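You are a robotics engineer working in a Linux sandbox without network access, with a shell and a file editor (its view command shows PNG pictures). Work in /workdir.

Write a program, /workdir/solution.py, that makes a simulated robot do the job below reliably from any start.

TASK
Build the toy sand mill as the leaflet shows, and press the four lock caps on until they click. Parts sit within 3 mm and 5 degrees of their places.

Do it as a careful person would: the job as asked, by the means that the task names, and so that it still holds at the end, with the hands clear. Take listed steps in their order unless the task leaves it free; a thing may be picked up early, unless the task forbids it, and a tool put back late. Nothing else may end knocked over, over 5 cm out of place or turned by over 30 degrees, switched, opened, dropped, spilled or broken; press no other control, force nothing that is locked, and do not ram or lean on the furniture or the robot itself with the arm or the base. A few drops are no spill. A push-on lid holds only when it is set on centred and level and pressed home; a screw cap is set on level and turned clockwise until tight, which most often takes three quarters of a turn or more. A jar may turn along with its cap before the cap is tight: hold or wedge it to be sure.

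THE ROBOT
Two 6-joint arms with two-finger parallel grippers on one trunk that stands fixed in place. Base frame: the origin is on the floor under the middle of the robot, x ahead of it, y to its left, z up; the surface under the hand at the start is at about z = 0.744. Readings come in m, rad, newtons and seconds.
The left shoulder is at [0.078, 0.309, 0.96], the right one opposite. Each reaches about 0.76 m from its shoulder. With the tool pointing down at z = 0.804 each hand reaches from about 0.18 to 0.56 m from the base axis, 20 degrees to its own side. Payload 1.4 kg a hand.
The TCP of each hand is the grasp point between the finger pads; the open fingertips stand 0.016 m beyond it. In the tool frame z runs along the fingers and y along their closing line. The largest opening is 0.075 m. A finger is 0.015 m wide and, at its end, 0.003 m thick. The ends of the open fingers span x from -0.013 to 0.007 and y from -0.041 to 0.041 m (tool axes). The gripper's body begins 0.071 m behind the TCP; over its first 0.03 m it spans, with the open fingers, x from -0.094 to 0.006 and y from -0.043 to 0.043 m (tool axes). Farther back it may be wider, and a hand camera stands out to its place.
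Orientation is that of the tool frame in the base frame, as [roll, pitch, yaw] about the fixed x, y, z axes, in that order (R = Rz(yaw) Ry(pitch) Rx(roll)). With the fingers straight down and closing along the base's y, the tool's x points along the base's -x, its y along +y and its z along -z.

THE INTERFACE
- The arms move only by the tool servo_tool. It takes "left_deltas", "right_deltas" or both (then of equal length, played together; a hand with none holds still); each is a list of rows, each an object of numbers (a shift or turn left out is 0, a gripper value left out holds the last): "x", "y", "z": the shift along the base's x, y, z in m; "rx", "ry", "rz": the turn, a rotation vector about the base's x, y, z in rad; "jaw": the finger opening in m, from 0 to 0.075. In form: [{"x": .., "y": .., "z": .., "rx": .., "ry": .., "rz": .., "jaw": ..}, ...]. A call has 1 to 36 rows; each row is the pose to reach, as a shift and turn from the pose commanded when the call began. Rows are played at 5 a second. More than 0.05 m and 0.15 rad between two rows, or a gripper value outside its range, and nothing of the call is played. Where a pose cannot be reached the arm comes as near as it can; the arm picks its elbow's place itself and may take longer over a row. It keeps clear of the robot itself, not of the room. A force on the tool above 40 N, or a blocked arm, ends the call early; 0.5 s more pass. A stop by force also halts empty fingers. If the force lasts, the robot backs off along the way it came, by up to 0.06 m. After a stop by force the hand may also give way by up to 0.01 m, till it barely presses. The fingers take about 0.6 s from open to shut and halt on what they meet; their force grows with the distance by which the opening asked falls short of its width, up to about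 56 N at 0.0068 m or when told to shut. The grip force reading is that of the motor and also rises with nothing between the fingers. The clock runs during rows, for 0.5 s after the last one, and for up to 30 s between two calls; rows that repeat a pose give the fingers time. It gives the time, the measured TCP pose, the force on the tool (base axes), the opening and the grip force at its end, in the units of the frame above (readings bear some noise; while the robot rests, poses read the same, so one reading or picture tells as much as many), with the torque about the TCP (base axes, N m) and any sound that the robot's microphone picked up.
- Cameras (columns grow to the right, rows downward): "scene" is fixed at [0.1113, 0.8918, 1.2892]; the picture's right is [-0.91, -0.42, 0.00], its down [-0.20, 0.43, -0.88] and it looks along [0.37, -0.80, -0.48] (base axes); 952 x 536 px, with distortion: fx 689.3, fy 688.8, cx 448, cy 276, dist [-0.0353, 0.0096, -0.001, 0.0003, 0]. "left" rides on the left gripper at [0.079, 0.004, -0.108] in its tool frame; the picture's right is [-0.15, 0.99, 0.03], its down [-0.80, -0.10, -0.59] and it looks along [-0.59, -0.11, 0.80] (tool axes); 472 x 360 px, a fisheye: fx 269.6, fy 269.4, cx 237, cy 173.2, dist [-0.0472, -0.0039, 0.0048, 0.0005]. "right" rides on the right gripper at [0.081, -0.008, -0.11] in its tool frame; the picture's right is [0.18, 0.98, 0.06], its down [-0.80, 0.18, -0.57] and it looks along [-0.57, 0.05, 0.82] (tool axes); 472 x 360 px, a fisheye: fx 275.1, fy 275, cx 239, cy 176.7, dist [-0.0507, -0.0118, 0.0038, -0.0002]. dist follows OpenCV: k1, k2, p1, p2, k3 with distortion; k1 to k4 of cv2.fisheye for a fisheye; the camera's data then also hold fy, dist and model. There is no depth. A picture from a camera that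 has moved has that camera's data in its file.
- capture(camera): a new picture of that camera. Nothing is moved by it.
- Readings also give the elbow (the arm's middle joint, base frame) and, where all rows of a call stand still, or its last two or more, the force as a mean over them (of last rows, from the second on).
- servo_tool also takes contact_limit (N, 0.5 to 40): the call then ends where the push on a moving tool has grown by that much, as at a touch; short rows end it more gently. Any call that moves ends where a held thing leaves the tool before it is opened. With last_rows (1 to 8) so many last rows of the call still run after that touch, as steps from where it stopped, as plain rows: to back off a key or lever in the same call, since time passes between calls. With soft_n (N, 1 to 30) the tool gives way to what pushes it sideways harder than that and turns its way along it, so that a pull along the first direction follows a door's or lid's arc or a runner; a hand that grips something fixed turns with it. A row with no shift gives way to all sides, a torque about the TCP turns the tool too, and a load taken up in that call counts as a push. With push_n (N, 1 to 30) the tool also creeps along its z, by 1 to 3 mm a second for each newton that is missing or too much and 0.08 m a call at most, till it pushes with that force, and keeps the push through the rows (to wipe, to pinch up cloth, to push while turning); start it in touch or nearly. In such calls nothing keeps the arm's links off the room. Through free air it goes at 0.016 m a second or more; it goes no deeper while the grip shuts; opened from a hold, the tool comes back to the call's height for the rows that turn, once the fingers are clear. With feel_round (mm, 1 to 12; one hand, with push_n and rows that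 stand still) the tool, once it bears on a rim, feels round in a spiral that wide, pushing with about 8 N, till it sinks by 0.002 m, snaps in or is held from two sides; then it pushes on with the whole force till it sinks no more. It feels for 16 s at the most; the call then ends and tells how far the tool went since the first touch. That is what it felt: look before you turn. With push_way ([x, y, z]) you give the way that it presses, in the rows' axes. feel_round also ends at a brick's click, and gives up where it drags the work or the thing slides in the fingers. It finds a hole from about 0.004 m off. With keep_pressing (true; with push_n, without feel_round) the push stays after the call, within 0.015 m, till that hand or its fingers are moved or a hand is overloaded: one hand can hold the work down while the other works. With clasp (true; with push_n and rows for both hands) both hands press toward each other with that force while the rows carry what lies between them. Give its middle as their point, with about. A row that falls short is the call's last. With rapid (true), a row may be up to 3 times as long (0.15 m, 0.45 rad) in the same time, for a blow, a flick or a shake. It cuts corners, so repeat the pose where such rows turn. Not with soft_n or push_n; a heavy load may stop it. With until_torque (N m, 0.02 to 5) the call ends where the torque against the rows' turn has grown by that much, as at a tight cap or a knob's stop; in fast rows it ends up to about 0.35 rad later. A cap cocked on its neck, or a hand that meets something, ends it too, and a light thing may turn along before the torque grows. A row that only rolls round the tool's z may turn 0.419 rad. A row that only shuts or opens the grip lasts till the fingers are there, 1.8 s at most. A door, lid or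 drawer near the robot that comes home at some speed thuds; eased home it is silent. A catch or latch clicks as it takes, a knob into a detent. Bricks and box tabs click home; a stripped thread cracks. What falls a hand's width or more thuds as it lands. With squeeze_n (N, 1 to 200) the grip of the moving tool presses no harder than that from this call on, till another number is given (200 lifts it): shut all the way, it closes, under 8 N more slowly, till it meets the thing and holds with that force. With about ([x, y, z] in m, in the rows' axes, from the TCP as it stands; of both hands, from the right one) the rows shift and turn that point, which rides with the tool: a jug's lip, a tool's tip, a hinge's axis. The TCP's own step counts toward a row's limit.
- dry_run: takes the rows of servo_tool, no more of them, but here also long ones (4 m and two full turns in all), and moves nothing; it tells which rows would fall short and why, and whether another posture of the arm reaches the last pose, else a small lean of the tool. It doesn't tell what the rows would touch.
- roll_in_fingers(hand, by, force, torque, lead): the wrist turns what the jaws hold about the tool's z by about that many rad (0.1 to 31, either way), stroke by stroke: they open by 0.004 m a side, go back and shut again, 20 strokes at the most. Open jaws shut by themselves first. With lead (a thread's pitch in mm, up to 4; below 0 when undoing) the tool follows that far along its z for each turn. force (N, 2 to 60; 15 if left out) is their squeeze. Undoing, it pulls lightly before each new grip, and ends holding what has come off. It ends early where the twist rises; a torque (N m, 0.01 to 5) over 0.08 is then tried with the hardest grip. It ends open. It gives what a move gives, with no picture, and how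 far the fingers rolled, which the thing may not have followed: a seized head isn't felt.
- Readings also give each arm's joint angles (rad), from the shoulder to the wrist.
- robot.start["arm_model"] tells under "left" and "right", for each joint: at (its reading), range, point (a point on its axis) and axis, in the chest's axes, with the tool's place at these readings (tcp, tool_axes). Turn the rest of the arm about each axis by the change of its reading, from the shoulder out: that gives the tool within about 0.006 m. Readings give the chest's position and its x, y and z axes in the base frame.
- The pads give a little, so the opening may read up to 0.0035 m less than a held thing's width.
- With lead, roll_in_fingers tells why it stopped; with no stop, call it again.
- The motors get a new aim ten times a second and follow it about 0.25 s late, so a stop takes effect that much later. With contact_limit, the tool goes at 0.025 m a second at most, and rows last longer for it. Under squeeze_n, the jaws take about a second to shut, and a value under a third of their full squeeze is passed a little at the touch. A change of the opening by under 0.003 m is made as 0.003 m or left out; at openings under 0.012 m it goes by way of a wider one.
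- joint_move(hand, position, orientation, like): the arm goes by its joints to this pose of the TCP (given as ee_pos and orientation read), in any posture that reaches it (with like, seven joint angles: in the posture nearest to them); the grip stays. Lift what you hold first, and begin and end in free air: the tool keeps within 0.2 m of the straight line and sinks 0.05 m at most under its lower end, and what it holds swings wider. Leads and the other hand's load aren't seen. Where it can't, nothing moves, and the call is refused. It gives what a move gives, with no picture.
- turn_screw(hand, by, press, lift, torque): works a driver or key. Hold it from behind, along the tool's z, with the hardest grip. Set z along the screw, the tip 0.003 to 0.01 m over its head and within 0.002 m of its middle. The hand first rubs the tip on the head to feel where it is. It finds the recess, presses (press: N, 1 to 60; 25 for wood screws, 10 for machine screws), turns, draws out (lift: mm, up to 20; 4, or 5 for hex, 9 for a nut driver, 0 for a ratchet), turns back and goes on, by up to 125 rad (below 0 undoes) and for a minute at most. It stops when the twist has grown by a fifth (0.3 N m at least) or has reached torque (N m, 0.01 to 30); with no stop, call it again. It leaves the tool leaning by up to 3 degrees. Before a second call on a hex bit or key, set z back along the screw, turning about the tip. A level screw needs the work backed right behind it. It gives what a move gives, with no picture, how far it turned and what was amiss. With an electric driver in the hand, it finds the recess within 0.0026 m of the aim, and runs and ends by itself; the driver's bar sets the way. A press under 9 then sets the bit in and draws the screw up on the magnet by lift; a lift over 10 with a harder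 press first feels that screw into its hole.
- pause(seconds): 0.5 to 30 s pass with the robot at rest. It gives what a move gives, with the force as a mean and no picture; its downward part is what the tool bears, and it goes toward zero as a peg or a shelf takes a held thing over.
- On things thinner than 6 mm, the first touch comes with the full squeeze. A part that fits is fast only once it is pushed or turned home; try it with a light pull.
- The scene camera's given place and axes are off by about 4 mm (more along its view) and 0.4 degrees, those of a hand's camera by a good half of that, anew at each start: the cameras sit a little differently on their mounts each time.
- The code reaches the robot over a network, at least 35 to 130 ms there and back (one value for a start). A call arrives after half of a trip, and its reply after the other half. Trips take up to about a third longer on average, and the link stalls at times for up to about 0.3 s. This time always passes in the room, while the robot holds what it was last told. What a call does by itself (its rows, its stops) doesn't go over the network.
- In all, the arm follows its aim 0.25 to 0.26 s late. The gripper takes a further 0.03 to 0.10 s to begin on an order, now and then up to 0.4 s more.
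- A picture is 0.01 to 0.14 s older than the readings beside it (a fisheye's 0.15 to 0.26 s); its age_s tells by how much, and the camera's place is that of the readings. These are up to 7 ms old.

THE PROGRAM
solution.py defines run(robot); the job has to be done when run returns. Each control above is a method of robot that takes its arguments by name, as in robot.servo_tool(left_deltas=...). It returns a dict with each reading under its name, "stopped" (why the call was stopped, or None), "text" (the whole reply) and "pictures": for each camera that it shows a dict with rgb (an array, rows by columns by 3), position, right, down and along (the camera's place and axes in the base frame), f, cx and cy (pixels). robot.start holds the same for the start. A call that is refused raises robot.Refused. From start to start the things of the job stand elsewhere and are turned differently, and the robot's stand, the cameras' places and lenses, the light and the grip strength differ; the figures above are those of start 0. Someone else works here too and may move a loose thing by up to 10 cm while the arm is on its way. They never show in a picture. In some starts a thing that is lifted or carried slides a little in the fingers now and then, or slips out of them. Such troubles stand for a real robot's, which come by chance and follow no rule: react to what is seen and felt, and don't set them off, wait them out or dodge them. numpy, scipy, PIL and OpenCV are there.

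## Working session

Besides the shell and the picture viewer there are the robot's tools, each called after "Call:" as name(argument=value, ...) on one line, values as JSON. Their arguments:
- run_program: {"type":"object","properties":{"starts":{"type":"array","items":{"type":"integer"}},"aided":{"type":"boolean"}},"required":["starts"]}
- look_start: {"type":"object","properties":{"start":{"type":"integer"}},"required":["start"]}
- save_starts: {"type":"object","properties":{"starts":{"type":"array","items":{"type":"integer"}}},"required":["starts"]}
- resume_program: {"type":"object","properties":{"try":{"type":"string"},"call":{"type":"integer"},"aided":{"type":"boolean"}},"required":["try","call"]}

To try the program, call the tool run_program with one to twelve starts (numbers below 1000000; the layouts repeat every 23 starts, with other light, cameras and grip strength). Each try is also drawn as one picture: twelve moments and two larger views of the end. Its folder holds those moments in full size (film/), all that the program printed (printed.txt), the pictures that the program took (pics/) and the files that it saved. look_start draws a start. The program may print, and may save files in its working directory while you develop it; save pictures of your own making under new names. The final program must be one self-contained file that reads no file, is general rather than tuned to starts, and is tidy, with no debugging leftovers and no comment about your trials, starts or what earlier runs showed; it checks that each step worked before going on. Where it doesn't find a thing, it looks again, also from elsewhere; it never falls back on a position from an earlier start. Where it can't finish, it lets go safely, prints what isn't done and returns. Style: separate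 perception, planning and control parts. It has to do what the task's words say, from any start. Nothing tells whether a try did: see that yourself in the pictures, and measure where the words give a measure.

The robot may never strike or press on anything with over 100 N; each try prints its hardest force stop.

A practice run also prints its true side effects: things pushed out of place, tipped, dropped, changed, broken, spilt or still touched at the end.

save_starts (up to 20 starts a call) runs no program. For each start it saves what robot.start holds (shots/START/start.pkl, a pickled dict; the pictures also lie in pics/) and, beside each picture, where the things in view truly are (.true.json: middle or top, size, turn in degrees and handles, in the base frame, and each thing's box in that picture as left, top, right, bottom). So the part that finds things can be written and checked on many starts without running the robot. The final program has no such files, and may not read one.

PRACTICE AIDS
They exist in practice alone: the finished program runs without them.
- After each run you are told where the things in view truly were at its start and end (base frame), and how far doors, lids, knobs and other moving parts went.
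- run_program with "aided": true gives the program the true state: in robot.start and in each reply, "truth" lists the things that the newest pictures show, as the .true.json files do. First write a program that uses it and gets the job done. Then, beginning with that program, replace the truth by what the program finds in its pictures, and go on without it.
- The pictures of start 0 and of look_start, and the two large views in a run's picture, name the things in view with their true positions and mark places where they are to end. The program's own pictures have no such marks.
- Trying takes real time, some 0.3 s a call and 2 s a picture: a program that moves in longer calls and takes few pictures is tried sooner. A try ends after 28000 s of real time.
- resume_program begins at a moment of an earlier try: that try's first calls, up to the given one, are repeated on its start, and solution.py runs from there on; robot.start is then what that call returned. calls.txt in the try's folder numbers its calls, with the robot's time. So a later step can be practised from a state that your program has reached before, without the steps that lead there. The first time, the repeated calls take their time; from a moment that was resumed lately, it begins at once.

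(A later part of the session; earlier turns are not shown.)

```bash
    def reach(self, picture, outline, things):
        """How far from each outline point its edge may lie, in pixels."""
        reach = np.zeros(len(outline.body))
        across = (picture.rays(outline.pixel + outline.normal) - unit(outline.point)) * picture.focal[0] ** 2
        across /= np.linalg.norm(outline.point, axis=1, keepdims=True)
        slopes = np.c_[across, np.cross(outline.point, across)]
        for index in np.unique(outline.body):
            own, twist = outline.body == index, things[index][2].slopes
            variance = ((slopes[own] @ (twist @ self.P @ twist.T)) * slopes[own]).sum(1)
            reach[own] = 2.5 + 2.5 * np.sqrt(np.abs(variance))
        return reach

    def normal_equations(self, picture, outline, things, reach, ignored):
        H, g, misfits = np.zeros_like(self.P), np.zeros_like(self.x), {}
        swell = self.swell[picture.name]
        picture.matches = {}
        for index in np.unique(outline.body):
            owner, kind, guess = things[index]
            is_part = kind in KIT
            residual, slopes, weight = outline.equations(index, guess.T, self.scale if is_part else 1.0, self.x[swell])
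            spread = reach[outline.body == index] / 4
            share = (weight * (np.abs(residual) < 2.2 * spread)).mean()
            weight = weight / (spread ** 2 + residual ** 2)
            h, pull = slopes.T * weight @ slopes, slopes.T @ (weight * residual)
            damping = np.linalg.inv(np.eye(8) + h @ self.shared_error(picture, kind, guess.T))
            h, pull = damping @ h, damping @ pull
            chain = np.vstack([guess.slopes, np.zeros((2, self.SIZE))])
            chain[6, self.size_index] = chain[7, swell] = is_part
            trusted = share > 0.4 and len(residual) >= 6 and owner not in ignored
            if is_part:
                own = chain[:, owner.node.index] * owner.play()
                misfits[owner] = trusted * (pull @ own) @ np.linalg.solve(own.T @ h @ own + np.eye(6), pull @ own)
                picture.matches[owner] = (len(residual), share)
            if trusted:
                H += chain.T @ h @ chain
                g += chain.T @ pull
        return H, g, misfits

    def shared_error(self, picture, kind, T):
        """Covariance of the error that all edges of one body have in common."""
        shape = SHAPES[kind]
        centre = apply(T, shape.centre)
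        pixels = self.BLUR.get(PAINT.get(kind, "dark"), 0.15)
        shift = math.hypot(pixels * np.linalg.norm(centre) / picture.focal[0], 0.00007)
        about = np.eye(8)
        about[:6, :6] = adjoint(pose(centre))
        return about * np.square([shift] * 3 + [shift / shape.radius] * 3 + [0.001, pixels]) @ about.T

    def replay(self, pictures):
        """Estimate everything anew from these pictures, beginning at the present best guess."""
        now = self.postures
        self.P = self.first_doubt * 0.1
        for part in self.known():
            self.lay(part, self.where(part))
        for picture in pictures:
            self.observe(picture)
        self.advance(now)
        return self


# ======================================================================================
# Perception: finding parts on the table
# ======================================================================================

class Finder:
    """Looks for parts that aren't known yet in pictures whose cameras' poses are."""

    STEP = 0.004

    def __init__(self, world, pictures):
        self.world, self.pictures = world, pictures
        self.likes, self.robot_bodies = [], []
        now = world.postures
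        for picture in pictures:
            world.postures = picture.postures
            robot = [body for body in world.bodies(world.view(picture)[1]) if body[0] not in KIT]
            self.robot_bodies.append(robot)
            self.likes.append(self.colour_maps(picture, robot))
        world.postures = now

    @staticmethod
    def colour_maps(picture, robot):
        """At half size: how much each pixel looks like each paint, and how much like none."""
        size = (picture.width // 2, picture.height // 2)
        rgb = cv2.resize(picture.rgb, size, interpolation=cv2.INTER_AREA).astype(np.float32)
        pixels = np.stack(np.meshgrid(np.arange(1.5, picture.width, 4), np.arange(1.5, picture.height, 4)), -1)
        hidden = (first_hits(robot, picture.rays(pixels.reshape(-1, 2)))[0] >= 0).reshape(pixels.shape[:2])
        clear = cv2.resize((picture.inside(pixels, 0) & ~hidden).astype(np.float32), size) > 0.9
        colours = chroma(rgb)
        maps = {paint: likeness(colours, paint, picture.table) for paint in COLOURS}
        maps["none"] = (1 - np.max(list(maps.values()), axis=0)) * clear
        maps["white"] = likeness(colours, "white", picture.table) * np.clip((rgb.min(2) - 60) / 30, 0, 1) * clear
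        maps["table"] = maps["none"] * (np.linalg.norm(colours - picture.table, axis=-1) < 0.085) * (rgb.max(2) > 55)
        return {name: (255 * value).astype(np.uint8) for name, value in maps.items()}

    def votes(self, points, names):
        """For points in the room, the sums of some colour maps over the pictures."""
        total = np.zeros((len(names), len(points)))
        for picture, maps in zip(self.pictures, self.likes):
            pixels = picture.locate(points)
            seen = np.flatnonzero(picture.inside(pixels, 1))
            u, v = ((pixels[seen] + 0.5) / 2).astype(int).T
            total[:, seen] += np.array([maps[name][v, u] for name in names]) / 255
        return total

    def support(self, points, paint):
        """From -1.5 to 1: whether the pictures agree that there is something of this paint at the points."""
        own, bare = self.votes(points, (paint, "none"))
        bare = np.maximum(bare - own, 0) if paint == "white" else bare
        return (own - 1.5 * bare) / (own + bare + 0.7)

    def bare_table(self, spots):
        """Whether the pictures show the table top at these spots (x, y)."""
        table, bare = self.votes(level(spots, self.world.table_height), ("table", "none"))
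        return table > 0.6 * bare + 0.2

    def candidates(self, kind, lean, count):
        """The most promising poses of a part that rests with this lean."""
        world, shape = self.world, SHAPES[kind]
        rest = pose(turn=rot(EX * lean))
        rest = shifted(rest, -apply(rest, shape.centre * world.scale))
        rest[2, 3] += world.table_height - apply(rest, shape.corners * world.scale)[:, 2].min()
        probes = apply(rest, shape.spread(28, 0.002) * world.scale)
        core = shape.spread(200, 0.002)
        core = apply(rest, core[np.linalg.norm(core - shape.centre, axis=1).argmin()] * world.scale)
        x, y = np.meshgrid(np.arange(0.08, 0.92, 0.01), np.arange(-0.95, 0.95, 0.01))
        spots = level(np.c_[x.ravel(), y.ravel()], core[2])
        support = self.support(spots, PAINT[kind])
        spots, support = spots[support > -0.5], support[support > -0.5]
        support[self.taken(spots, 0.006)] = -9
        spots = spots[np.argsort(-support)[:min(160, (support > -1).sum())]] * [1, 1, 0]
        spots = (spots[:, None] + level(np.array(CORNERS) * 0.0025, 0)).reshape(-1, 3)
        upright = abs(math.sin(lean)) < 0.01
        yaws = [0.0] if kind in ROUND and upright else np.radians(np.arange(0, 180 if upright else 360, 10))
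        scored = []
        for yaw in yaws if len(spots) else []:
            points = (spots[:, None] + probes @ rot(EZ * yaw).T).reshape(-1, 3)
            score = self.support(points, PAINT[kind]).reshape(len(spots), -1).mean(1)
            scored += [(score[i], spots[i], yaw) for i in np.argsort(-score)[:200 // len(yaws) + 10]]
        chosen = []
        for score, spot, yaw in sorted(scored, key=lambda s: -s[0]):
            if score < -0.3 or len(chosen) == count:
                break
            if all(np.linalg.norm(spot - s) > 0.014 or abs(wrap(yaw - a)) > 0.5 for s, a in chosen):
                chosen.append((spot, yaw))
                if kind == "deck":
                    chosen.append((spot, yaw + math.pi / 2))
                    count += 1
        return [pose(spot, rot(EZ * yaw)) @ rest for spot, yaw in chosen]

    def taken(self, points, margin):
        return clearances(self.world, self.world.known(), points, margin + 0.001) < margin

    def refine(self, kind, T):
        """Slide and turn a pose onto the edges. Gives the pose, the share of matched edges and their number."""
        world = self.world
        centre = apply(T, SHAPES[kind].centre)
        others = [(part.kind, world.where(part)) for part in world.known()]
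        views = []
        for picture, robot in zip(self.pictures, self.robot_bodies):
            eye = inverse(picture.camera)
            bodies = [(k, eye @ other, world.scale) for k, other in others] + robot
            if picture.inside(picture.locate(centre[None]))[0]:
                count = len(Outline(picture, [(kind, eye @ T, world.scale)] + bodies, [0]).body)
                views.append((count, picture, eye, bodies))
        views = sorted((v for v in views if v[0] >= 8), key=lambda v: -v[0])[:4]
        shares, matched = [0.0], 0.0
        for reach in (9.0, 5.0, 3.0, 3.0) if views else ():
            H, g, shares, matched = np.diag([1e3, 1e3, 5.0]), np.zeros(3), [], 0.0
            for _, picture, eye, bodies in views:
                bodies = [(kind, eye @ T, world.scale)] + bodies
                outline = Outline(picture, bodies, [0])
                outline.seek(picture, bodies, reach)
                residual, slopes, weight = outline.equations(0, eye @ T, world.scale, -0.18)
                slopes = slopes[:, :6] @ adjoint(eye @ pose(T[:3, 3]))[:, [0, 1, 5]]
                good = (weight * (np.abs(residual) < reach / 1.7)).sum()
                shares.append(good / max(len(weight), 1))
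                matched += good
                weight = weight / ((reach / 3) ** 2 + residual ** 2)
                H += slopes.T * weight @ slopes
                g += slopes.T @ (weight * residual)
            if np.mean(shares) < 0.3:
                break
            step = -np.linalg.solve(H, g)
            T = moved(T, np.array([step[0], step[1], 0, 0, 0, step[2]]))
        return T, float(np.mean(sorted(shares)[len(shares) // 3:])), matched

    def find(self, part, leans=(0.0,), least=0.62):
        """Try to make one part known."""
        best = (least, None)
        for lean in leans:
            for T in self.candidates(part.kind, lean, 5):
                T, share, matched = self.refine(part.kind, T)
                inside = self.taken(apply(T, part.shape.spread(28, 0.002) * self.world.scale), -0.001).mean()
                if matched >= 18 and inside < 0.05:
                    best = max(best, (share, T), key=lambda b: b[0])
                if best[0] > 0.9 and part.kind != "deck":
                    break
        if best[1] is not None:
            self.world.lay(part, best[1])
        return part.known


def find_base(world, pictures):
    """Make the base known from the one picture that shows it best, and give that picture."""
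    x, P, now = world.x.copy(), world.P.copy(), world.postures
    best = (45, None, None)
    for picture in pictures:
        picture.learn_table(world.table_height)
        for T in Finder(world, [picture]).candidates("base", 0.0, 2):
            world.lay(world.base, T, 6.0)
            world.observe(picture)
            count, share = picture.matches.get(world.base, (0, 0.0))
            if share > 0.8 and abs(world.scale - 1) < 0.08:
                best = max(best, (count * share ** 3, picture, T), key=lambda b: b[0])
            world.x, world.P, world.postures, world.base.known = x.copy(), P.copy(), now, False
            picture.camera = picture.stated
        if best[0] > 90:
            break
    if best[1] is not None:
        world.lay(world.base, best[2], 6.0)
    return best[1]


def make_map(world, pictures):
    """Calibrate the cameras on the base, then find the other parts and calibrate on them too."""
    now = world.postures
    if not world.base.known:
        seed = find_base(world, pictures)
        if seed is None:
            return
        centre = world.where(world.base)[None, :3, 3]
        off_centre = lambda p: (p is not seed) * np.linalg.norm((p.locate(centre)[0] - p.middle) / p.focal + [0, 0.25])
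        for picture in sorted(pictures, key=off_centre):
            x, P = world.x.copy(), world.P.copy()
            world.observe(picture)
            count, share = picture.matches.get(world.base, (0, 0.0))
            if count < 25 or share < 0.7:
                world.x, world.P = x, P
                picture.matches = {}
    for least in (0.7, 0.62):
        for picture in pictures:
            world.advance(picture.postures)
            if len(picture.matches) < 3:
                picture.camera = world.view(picture)[0]
        finder = Finder(world, pictures)
        for part in world.parts:
            if not part.known:
                finder.find(part, least=least)
        world.replay(sorted(pictures, key=lambda p: p.name != "scene"))
        if len(world.known()) == len(world.parts):
            break
    world.advance(now)


def clearances(world, parts, points, far, poses=None):
    """Each point's distance from the nearest of these parts, up to a limit."""
    nearest, scale = np.full(len(points), float(far)), world.scale
    for part in parts:
        T = poses[part] if poses else world.where(part)
        middle = apply(T, part.shape.centre * scale)
        near = np.flatnonzero(((points - middle) ** 2).sum(1) < (part.shape.radius * scale + far) ** 2)
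        if len(near):
            distance = part.shape.distance(apply(inverse(T), points[near]) / scale) * scale
            nearest[near] = np.minimum(nearest[near], distance)
    return nearest
E
python3 - <<'E'
s=open('src/a_head.py').read()
s=s.replace("import itertools","import collections\nimport functools\nimport itertools")
s=s.replace('''def heading(T):''','''def skew(v):
    return np.array([[0, -v[2], v[1]], [v[2], 0, -v[0]], [-v[1], v[0], 0]])


def adjoint(T):
    """Takes a twist (velocity at the origin, turn) from the pose's frame to the outer frame."""
    A = np.zeros((6, 6))
    A[:3, :3] = A[3:, 3:] = T[:3, :3]
    A[:3, 3:] = skew(T[:3, 3]) @ T[:3, :3]
    return A


def turning(a, b):
    """The shortest turn that takes direction a to direction b."""
    axis = np.cross(a, b)
    return rot(unit(axis) * math.atan2(np.linalg.norm(axis), np.dot(a, b)))


def read_pose(reply, hand):
    return pose(reply[hand + "_ee_pos"], Rotation.from_euler("xyz", reply[hand + "_orientation"]).as_matrix())


def heading(T):''')
s=s.replace('''    def inverse(self, T):
        """Joint angles for a tool pose, or None where it lies beyond the arm's length."""''','''    def inverse(self, T, stretch=False):
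        """Joint angles for a tool pose. Beyond the arm's length: None, or else the stretched arm."""''')
s=s.replace('''        if abs(cos_bend) > 1:
            return None
''','''        if abs(cos_bend) > 1 and not stretch:
            return None
        cos_bend = min(1.0, max(-1.0, cos_bend))
''')
open('src/a_head.py','w').write(s)
E
cat > lib.py <<'E'
import os
os.environ['OMP_NUM_THREADS']=os.environ['OPENBLAS_NUM_THREADS']='1'
from tools import *
import time
for f in sorted(glob.glob('/workdir/src/[a-h]_*.py')):
    if 'dev' not in f: exec(compile(open(f).read(),f,'exec'))
KIND={v:k for k,v in NAMES.items()}
LAY=pickle.load(open('/workdir/layouts.pkl','rb'));LAY[11]=LAY[34]
def truth_parts(things):
    things=[t for t in things if t['name'] in KIND]
    z=np.mean([t['centre'][2]-t['size'][2]/2 for t in things]);s=[t['size'][0] for t in things if t['name']=='mill base'][0]/0.182
    return [(KIND[t['name']],pose(t['centre'][:2]+[t['centre'][2] if 'wheel' in t['name'] else z],rot(EZ*np.radians(t['yaw'])))) for t in things],z,s
def compare(w,lay):
    parts,z,s=truth_parts(LAY[lay%23]);A=[];B=[];Y=[]
    for p in w.known():
        T=w.where(p);t=min((t for k,t in parts if k==p.kind),key=lambda t:np.linalg.norm(t[:3,3]-T[:3,3]))
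        A.append(complex(*T[:2,3]));B.append(complex(*t[:2,3]));Y.append(0 if p.kind in ROUND else np.degrees(wrap(heading(T)-heading(t),np.pi)))
    A,B=np.array(A),np.array(B);c=np.polyfit(A,B,1);e=np.abs(np.polyval(c,A)-B)*1000
    return 'missing %s dz %.1f ds %.4f gauge %.1fmm %.4f worst %.1f mm (%s) yaw %.1f'%([p.kind for p in w.parts if not p.known],(w.table_height-z)*1000,w.scale-s,np.abs((A-B).mean())*1000,abs(c[0]),e.max(),w.known()[e.argmax()].kind,np.abs(Y).max())
def overlay(w,pic,k=2):
    now=w.postures;w.postures=pic.postures;cam,th=w.view(pic);w.postures=now
    B=[(kd,inverse(pic.camera)@cam@T if kd in KIT else T,s) for kd,T,s in w.bodies(th)]
    return draw(pic,B,k)
def draw(pic,B,k=2):
    ol=Outline(pic,B,range(len(B)));im=cv2.resize(pic.rgb,None,fx=k,fy=k,interpolation=cv2.INTER_CUBIC)
    for p in ol.pixel: cv2.circle(im,tuple(((p+.5)*k*16-8).astype(int).tolist()),14,(0,255,255),-1,cv2.LINE_AA,4)
    return im
E
cat > t11.py <<'E'
from lib import *
for name,lay in [('005_start3',3),('005_start0',0),('005_start10',10)]:
    L=load(name);w=World(L[0][2]);pics=[];print(w.used)
    for n,kw,o in L:
        if n!='capture': post={h:Posture(w.arms[h].kin.inverse(read_pose(o,h)),np.zeros(6),o[h+'_finger_gap'],False) for h in HANDS}
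        pics+=[Picture(c,p,post) for c,p in o['pictures'].items()]
    by={c:[p for p in pics if p.name==c] for c in('scene','left','right')}
    S=by['scene'][1:2]+by['left'][:6]+by['right'][:6];w.advance(post)
    t=time.time();make_map(w,S);print(name,'%.1fs'%(time.time()-t),compare(w,lay))
    t=time.time();E=[]
    for p in by['left'][6:]+by['right'][6:]:
        w.advance(p.postures);T=w.where(p.name);w.observe(p);E.append(difference(w.where(p.name),T)*1000)
        bad=[(q.kind,c,round(s,2)) for q,(c,s) in p.matches.items() if c>=10 and s<0.7]
        if bad: print('   ',bad)
    print((time.time()-t)/len(E),np.std(E,0),compare(w,lay))
E
timeout 500 python3 t11.py
```

```text
208
005_start3 7.1s missing ['deck'] dz 4.7 ds -0.0052 gauge 12.3mm 1.0035 worst 0.8 mm (tall) yaw 0.5
    [('small', 25, np.float64(0.62))]
    [('small', 12, np.float64(0.58))]
    [('sieve', 54, np.float64(0.27))]
    [('small', 12, np.float64(0.67))]
    [('big', 107, np.float64(0.68))]
    [('tall', 52, np.float64(0.59)), ('sieve', 51, np.float64(0.51))]
    [('tall', 37, np.float64(0.61)), ('cap', 17, np.float64(0.64)), ('cap', 16, np.float64(0.64))]
    [('tall', 26, np.float64(0.43))]
    [('tall', 33, np.float64(0.67))]
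    [('tall', 32, np.float64(0.65))]
    [('tall', 29, np.float64(0.65))]
0.048217601554338324 [0.4988 0.7586 0.3662 1.9811 1.8894 2.6889] missing ['deck'] dz 5.5 ds -0.0050 gauge 12.3mm 1.0040 worst 0.8 mm (tall) yaw 0.4
208
005_start0 6.5s missing ['deck'] dz 3.9 ds 0.0012 gauge 3.4mm 0.9982 worst 0.7 mm (big) yaw 0.4
    [('tall', 15, np.float64(0.02))]
    [('small', 74, np.float64(0.61))]
    [('small', 90, np.float64(0.63))]
    [('small', 61, np.float64(0.62))]
0.052075257301330564 [0.6615 0.8158 0.6065 1.92   2.1304 2.9747] missing ['deck'] dz 4.7 ds -0.0010 gauge 3.0mm 1.0003 worst 0.9 mm (hopper) yaw 0.8
208
005_start10 5.3s missing ['deck'] dz 2.8 ds 0.0032 gauge 6.0mm 1.0010 worst 0.9 mm (base) yaw 0.2
    [('big', 11, np.float64(0.64))]
    [('big', 16, np.float64(0.62))]
    [('big', 49, np.float64(0.66))]
0.05427979653881442 [0.4228 0.6726 0.4867 1.3871 1.6958 2.7669] missing ['deck'] dz 3.4 ds 0.0009 gauge 5.5mm 1.0032 worst 0.9 mm (cap) yaw 0.2
```

```bash
cd /workdir && ls -la . src && cat src/a_head.py
```

```text
.:
total 96084
drwxr-xr-x  8 agent agent     4096 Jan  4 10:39 .
drwxr-xr-x 22 root  root      4096 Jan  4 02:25 ..
-rw-r--r--  1 agent agent 97821883 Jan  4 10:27 cal.pkl
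-rw-r--r--  1 agent agent     6774 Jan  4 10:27 cal.py
-rw-r--r--  1 agent agent     1435 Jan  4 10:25 dev.py
-rw-r--r--  1 agent agent     1925 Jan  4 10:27 dims.json
-rw-r--r--  1 agent agent   340892 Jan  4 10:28 kin.pkl
-rw-r--r--  1 agent agent    88196 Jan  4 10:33 layouts.pkl
-rw-r--r--  1 agent agent     1842 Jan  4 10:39 lib.py
-rw-r--r--  1 agent agent     1367 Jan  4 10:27 o1
-rw-r--r--  1 agent agent     1366 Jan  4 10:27 o2
-rw-r--r--  1 agent agent     1365 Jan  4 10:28 o3
-rw-r--r--  1 agent agent     1364 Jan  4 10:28 o4
drwxr-xr-x  2 agent agent     4096 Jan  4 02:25 pics
drwxr-xr-x  7 agent agent     4096 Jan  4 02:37 runs
drwxr-xr-x 41 agent agent     4096 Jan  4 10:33 shots
-rw-r--r--  1 agent agent     8016 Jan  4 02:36 solution.py
drwxr-xr-x  2 agent agent     4096 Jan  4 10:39 src
drwxr-xr-x  3 agent agent     4096 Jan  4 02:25 start0
-rw-r--r--  1 agent agent      869 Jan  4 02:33 t1.py
-rw-r--r--  1 agent agent     1662 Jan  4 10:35 t10.py
-rw-r--r--  1 agent agent      951 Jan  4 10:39 t11.py
-rw-r--r--  1 agent agent      576 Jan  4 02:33 t2.py
-rw-r--r--  1 agent agent     1855 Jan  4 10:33 t3.py
-rw-r--r--  1 agent agent      935 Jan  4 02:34 t4.py
-rw-r--r--  1 agent agent     1301 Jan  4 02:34 t5.py
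-rw-r--r--  1 agent agent      591 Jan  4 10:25 t6.py
-rw-r--r--  1 agent agent      724 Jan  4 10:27 t7.py
-rw-r--r--  1 agent agent     1037 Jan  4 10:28 t8.py
-rw-r--r--  1 agent agent     2741 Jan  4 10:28 t9.py
-rw-r--r--  1 agent agent      850 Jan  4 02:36 tools.py
drwxr-xr-x  2 agent agent     4096 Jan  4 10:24 v

src:
total 104
drwxr-xr-x 2 agent agent  4096 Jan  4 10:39 .
drwxr-xr-x 8 agent agent  4096 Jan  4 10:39 ..
-rw-r--r-- 1 agent agent  5365 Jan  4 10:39 a_head.py
-rw-r--r-- 1 agent agent  7357 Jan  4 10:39 b_shapes.py
-rw-r--r-- 1 agent agent  5558 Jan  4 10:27 b_shapes_dev.py
-rw-r--r-- 1 agent agent 10658 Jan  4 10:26 c_vis_dev.py
-rw-r--r-- 1 agent agent 15319 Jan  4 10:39 c_vision.py
-rw-r--r-- 1 agent agent 26748 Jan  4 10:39 d_world.py
-rw-r--r-- 1 agent agent  1115 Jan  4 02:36 e0.py
-rw-r--r-- 1 agent agent  2142 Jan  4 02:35 e1.py
-rw-r--r-- 1 agent agent  1568 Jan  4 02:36 e2.py
-rw-r--r-- 1 agent agent  1325 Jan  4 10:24 x_log.py
import collections
import functools
import itertools
import math

import cv2
import numpy as np
from scipy import ndimage
from scipy.spatial import ConvexHull
from scipy.spatial.transform import Rotation

# ======================================================================================
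# Geometry and arm kinematics
# ======================================================================================

EX, EY, EZ = np.eye(3)
HANDS = ("left", "right")


def unit(v):
    v = np.asarray(v, float)
    return v / np.maximum(np.linalg.norm(v, axis=-1, keepdims=True), 1e-12)


def rot(vector):
    return cv2.Rodrigues(np.asarray(vector, float))[0]


def rotvec(matrix):
    return Rotation.from_matrix(matrix).as_rotvec()


def pose(position=(0, 0, 0), turn=None):
    T = np.eye(4)
    T[:3, 3] = position
    if turn is not None:
        T[:3, :3] = turn
    return T


def inverse(T):
    return pose(-T[:3, :3].T @ T[:3, 3], T[:3, :3].T)


def apply(T, points):
    return np.asarray(points, float) @ T[:3, :3].T + T[:3, 3]


def shifted(T, shift):
    return pose(T[:3, 3] + shift, T[:3, :3])


def difference(A, B):
    """Shift and turn, in the outer frame's axes, that take pose B to pose A."""
    return np.r_[A[:3, 3] - B[:3, 3], rotvec(A[:3, :3] @ B[:3, :3].T)]


def moved(T, step):
    return pose(T[:3, 3] + step[:3], rot(step[3:6]) @ T[:3, :3])


def skew(v):
    return np.array([[0, -v[2], v[1]], [v[2], 0, -v[0]], [-v[1], v[0], 0]])


def adjoint(T):
    """Takes a twist (velocity at the origin, turn) from the pose's frame to the outer frame."""
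    A = np.zeros((6, 6))
    A[:3, :3] = A[3:, 3:] = T[:3, :3]
    A[:3, 3:] = skew(T[:3, 3]) @ T[:3, :3]
    return A


def turning(a, b):
    """The shortest turn that takes direction a to direction b."""
    axis = np.cross(a, b)
    return rot(unit(axis) * math.atan2(np.linalg.norm(axis), np.dot(a, b)))


def read_pose(reply, hand):
    return pose(reply[hand + "_ee_pos"], Rotation.from_euler("xyz", reply[hand + "_orientation"]).as_matrix())


def heading(T):
    return math.atan2(T[1, 0], T[0, 0])


def wrap(angle, period=2 * math.pi):
    return (angle + period / 2) % period - period / 2


class Kinematics:
    """Closed-form model of one arm. Joints: yaw, shoulder, elbow, wrist pitch, wrist swing, roll."""

    OFFSET, UPPER, FORE, FORE_BEND, WRIST = 0.02, 0.264, 0.2523, -0.24, 0.0743
    TCP = np.array([0.044, 0.0, 0.166])
    LOW = np.array([-2.5, -1.53589, 0.03491, -1.53589, -1.53589, -2.05949])
    HIGH = np.array([2.5, 2.05949, 3.05433, 1.53589, 1.53589, 2.05949])

    def __init__(self, hand, start):
        self.sign = -1 if hand == "left" else 1
        axis_point = start["arm_model"][hand]["point"][0]
        self.origin = np.array([axis_point[0], axis_point[1], round(start["chest position"][2], 3)])

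    def joints(self, reading):
        q, s = reading, self.sign
        return np.array([s * q[0], q[1], q[3], q[4], s * (q[5] - math.pi / 2), s * q[6]])

    def chain(self, q):
        """Tool pose, and a point on and the direction of each joint's axis."""
        yaw = rot(EZ * q[0])
        out, side = yaw[:, 0], yaw[:, 1]
        along = lambda angle: out * math.sin(angle) + EZ * math.cos(angle)
        shoulder = self.origin + self.OFFSET * out
        elbow = shoulder + self.UPPER * along(q[1])
        wrist = elbow + self.FORE * along(q[1] + q[2] + self.FORE_BEND)
        pitch = q[1] + q[2] + q[3]
        centre = wrist + self.WRIST * along(pitch)
        pitched = yaw @ rot(EY * pitch)
        tool = pitched @ rot(EX * q[4]) @ rot(EZ * q[5])
        points = np.array([self.origin, shoulder, elbow, wrist, centre, centre])
        axes = np.array([EZ, side, side, side, pitched[:, 0], tool[:, 2]])
        return pose(centre + tool @ self.TCP, tool), points, axes

    def forward(self, q):
        return self.chain(q)[0]

    def jacobian(self, q):
        T, points, axes = self.chain(q)
        return np.vstack([np.cross(axes, T[:3, 3] - points).T, axes.T])

    def inverse(self, T, stretch=False):
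        """Joint angles for a tool pose. Beyond the arm's length: None, or else the stretched arm."""
        R = T[:3, :3]
        centre = T[:3, 3] - R @ self.TCP - self.origin
        yaw = math.atan2(centre[1], centre[0])
        local = rot(-EZ * yaw) @ R
        swing = -math.asin(min(1.0, max(-1.0, local[1, 2])))
        pitch = math.atan2(local[0, 2], local[2, 2]) % (2 * math.pi)
        roll = math.atan2(local[1, 0], local[1, 1])
        r = math.hypot(centre[0], centre[1]) - self.OFFSET - self.WRIST * math.sin(pitch)
        h = centre[2] - self.WRIST * math.cos(pitch)
        cos_bend = (r * r + h * h - self.UPPER ** 2 - self.FORE ** 2) / (2 * self.UPPER * self.FORE)
        if abs(cos_bend) > 1 and not stretch:
            return None
        cos_bend = min(1.0, max(-1.0, cos_bend))
        bend = math.acos(cos_bend)
        shoulder = math.atan2(r, h) - math.atan2(self.FORE * math.sin(bend), self.UPPER + self.FORE * cos_bend)
        elbow = bend - self.FORE_BEND
        return np.array([yaw, shoulder, elbow, pitch - shoulder - elbow, swing, roll])

    def slack(self, q):
        """Distance in rad to the nearest joint limit or to the stretched elbow."""
        if q is None:
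            return -1.0
        return min((q - self.LOW).min(), (self.HIGH - q).min(), q[2] + self.FORE_BEND - 0.1)
```

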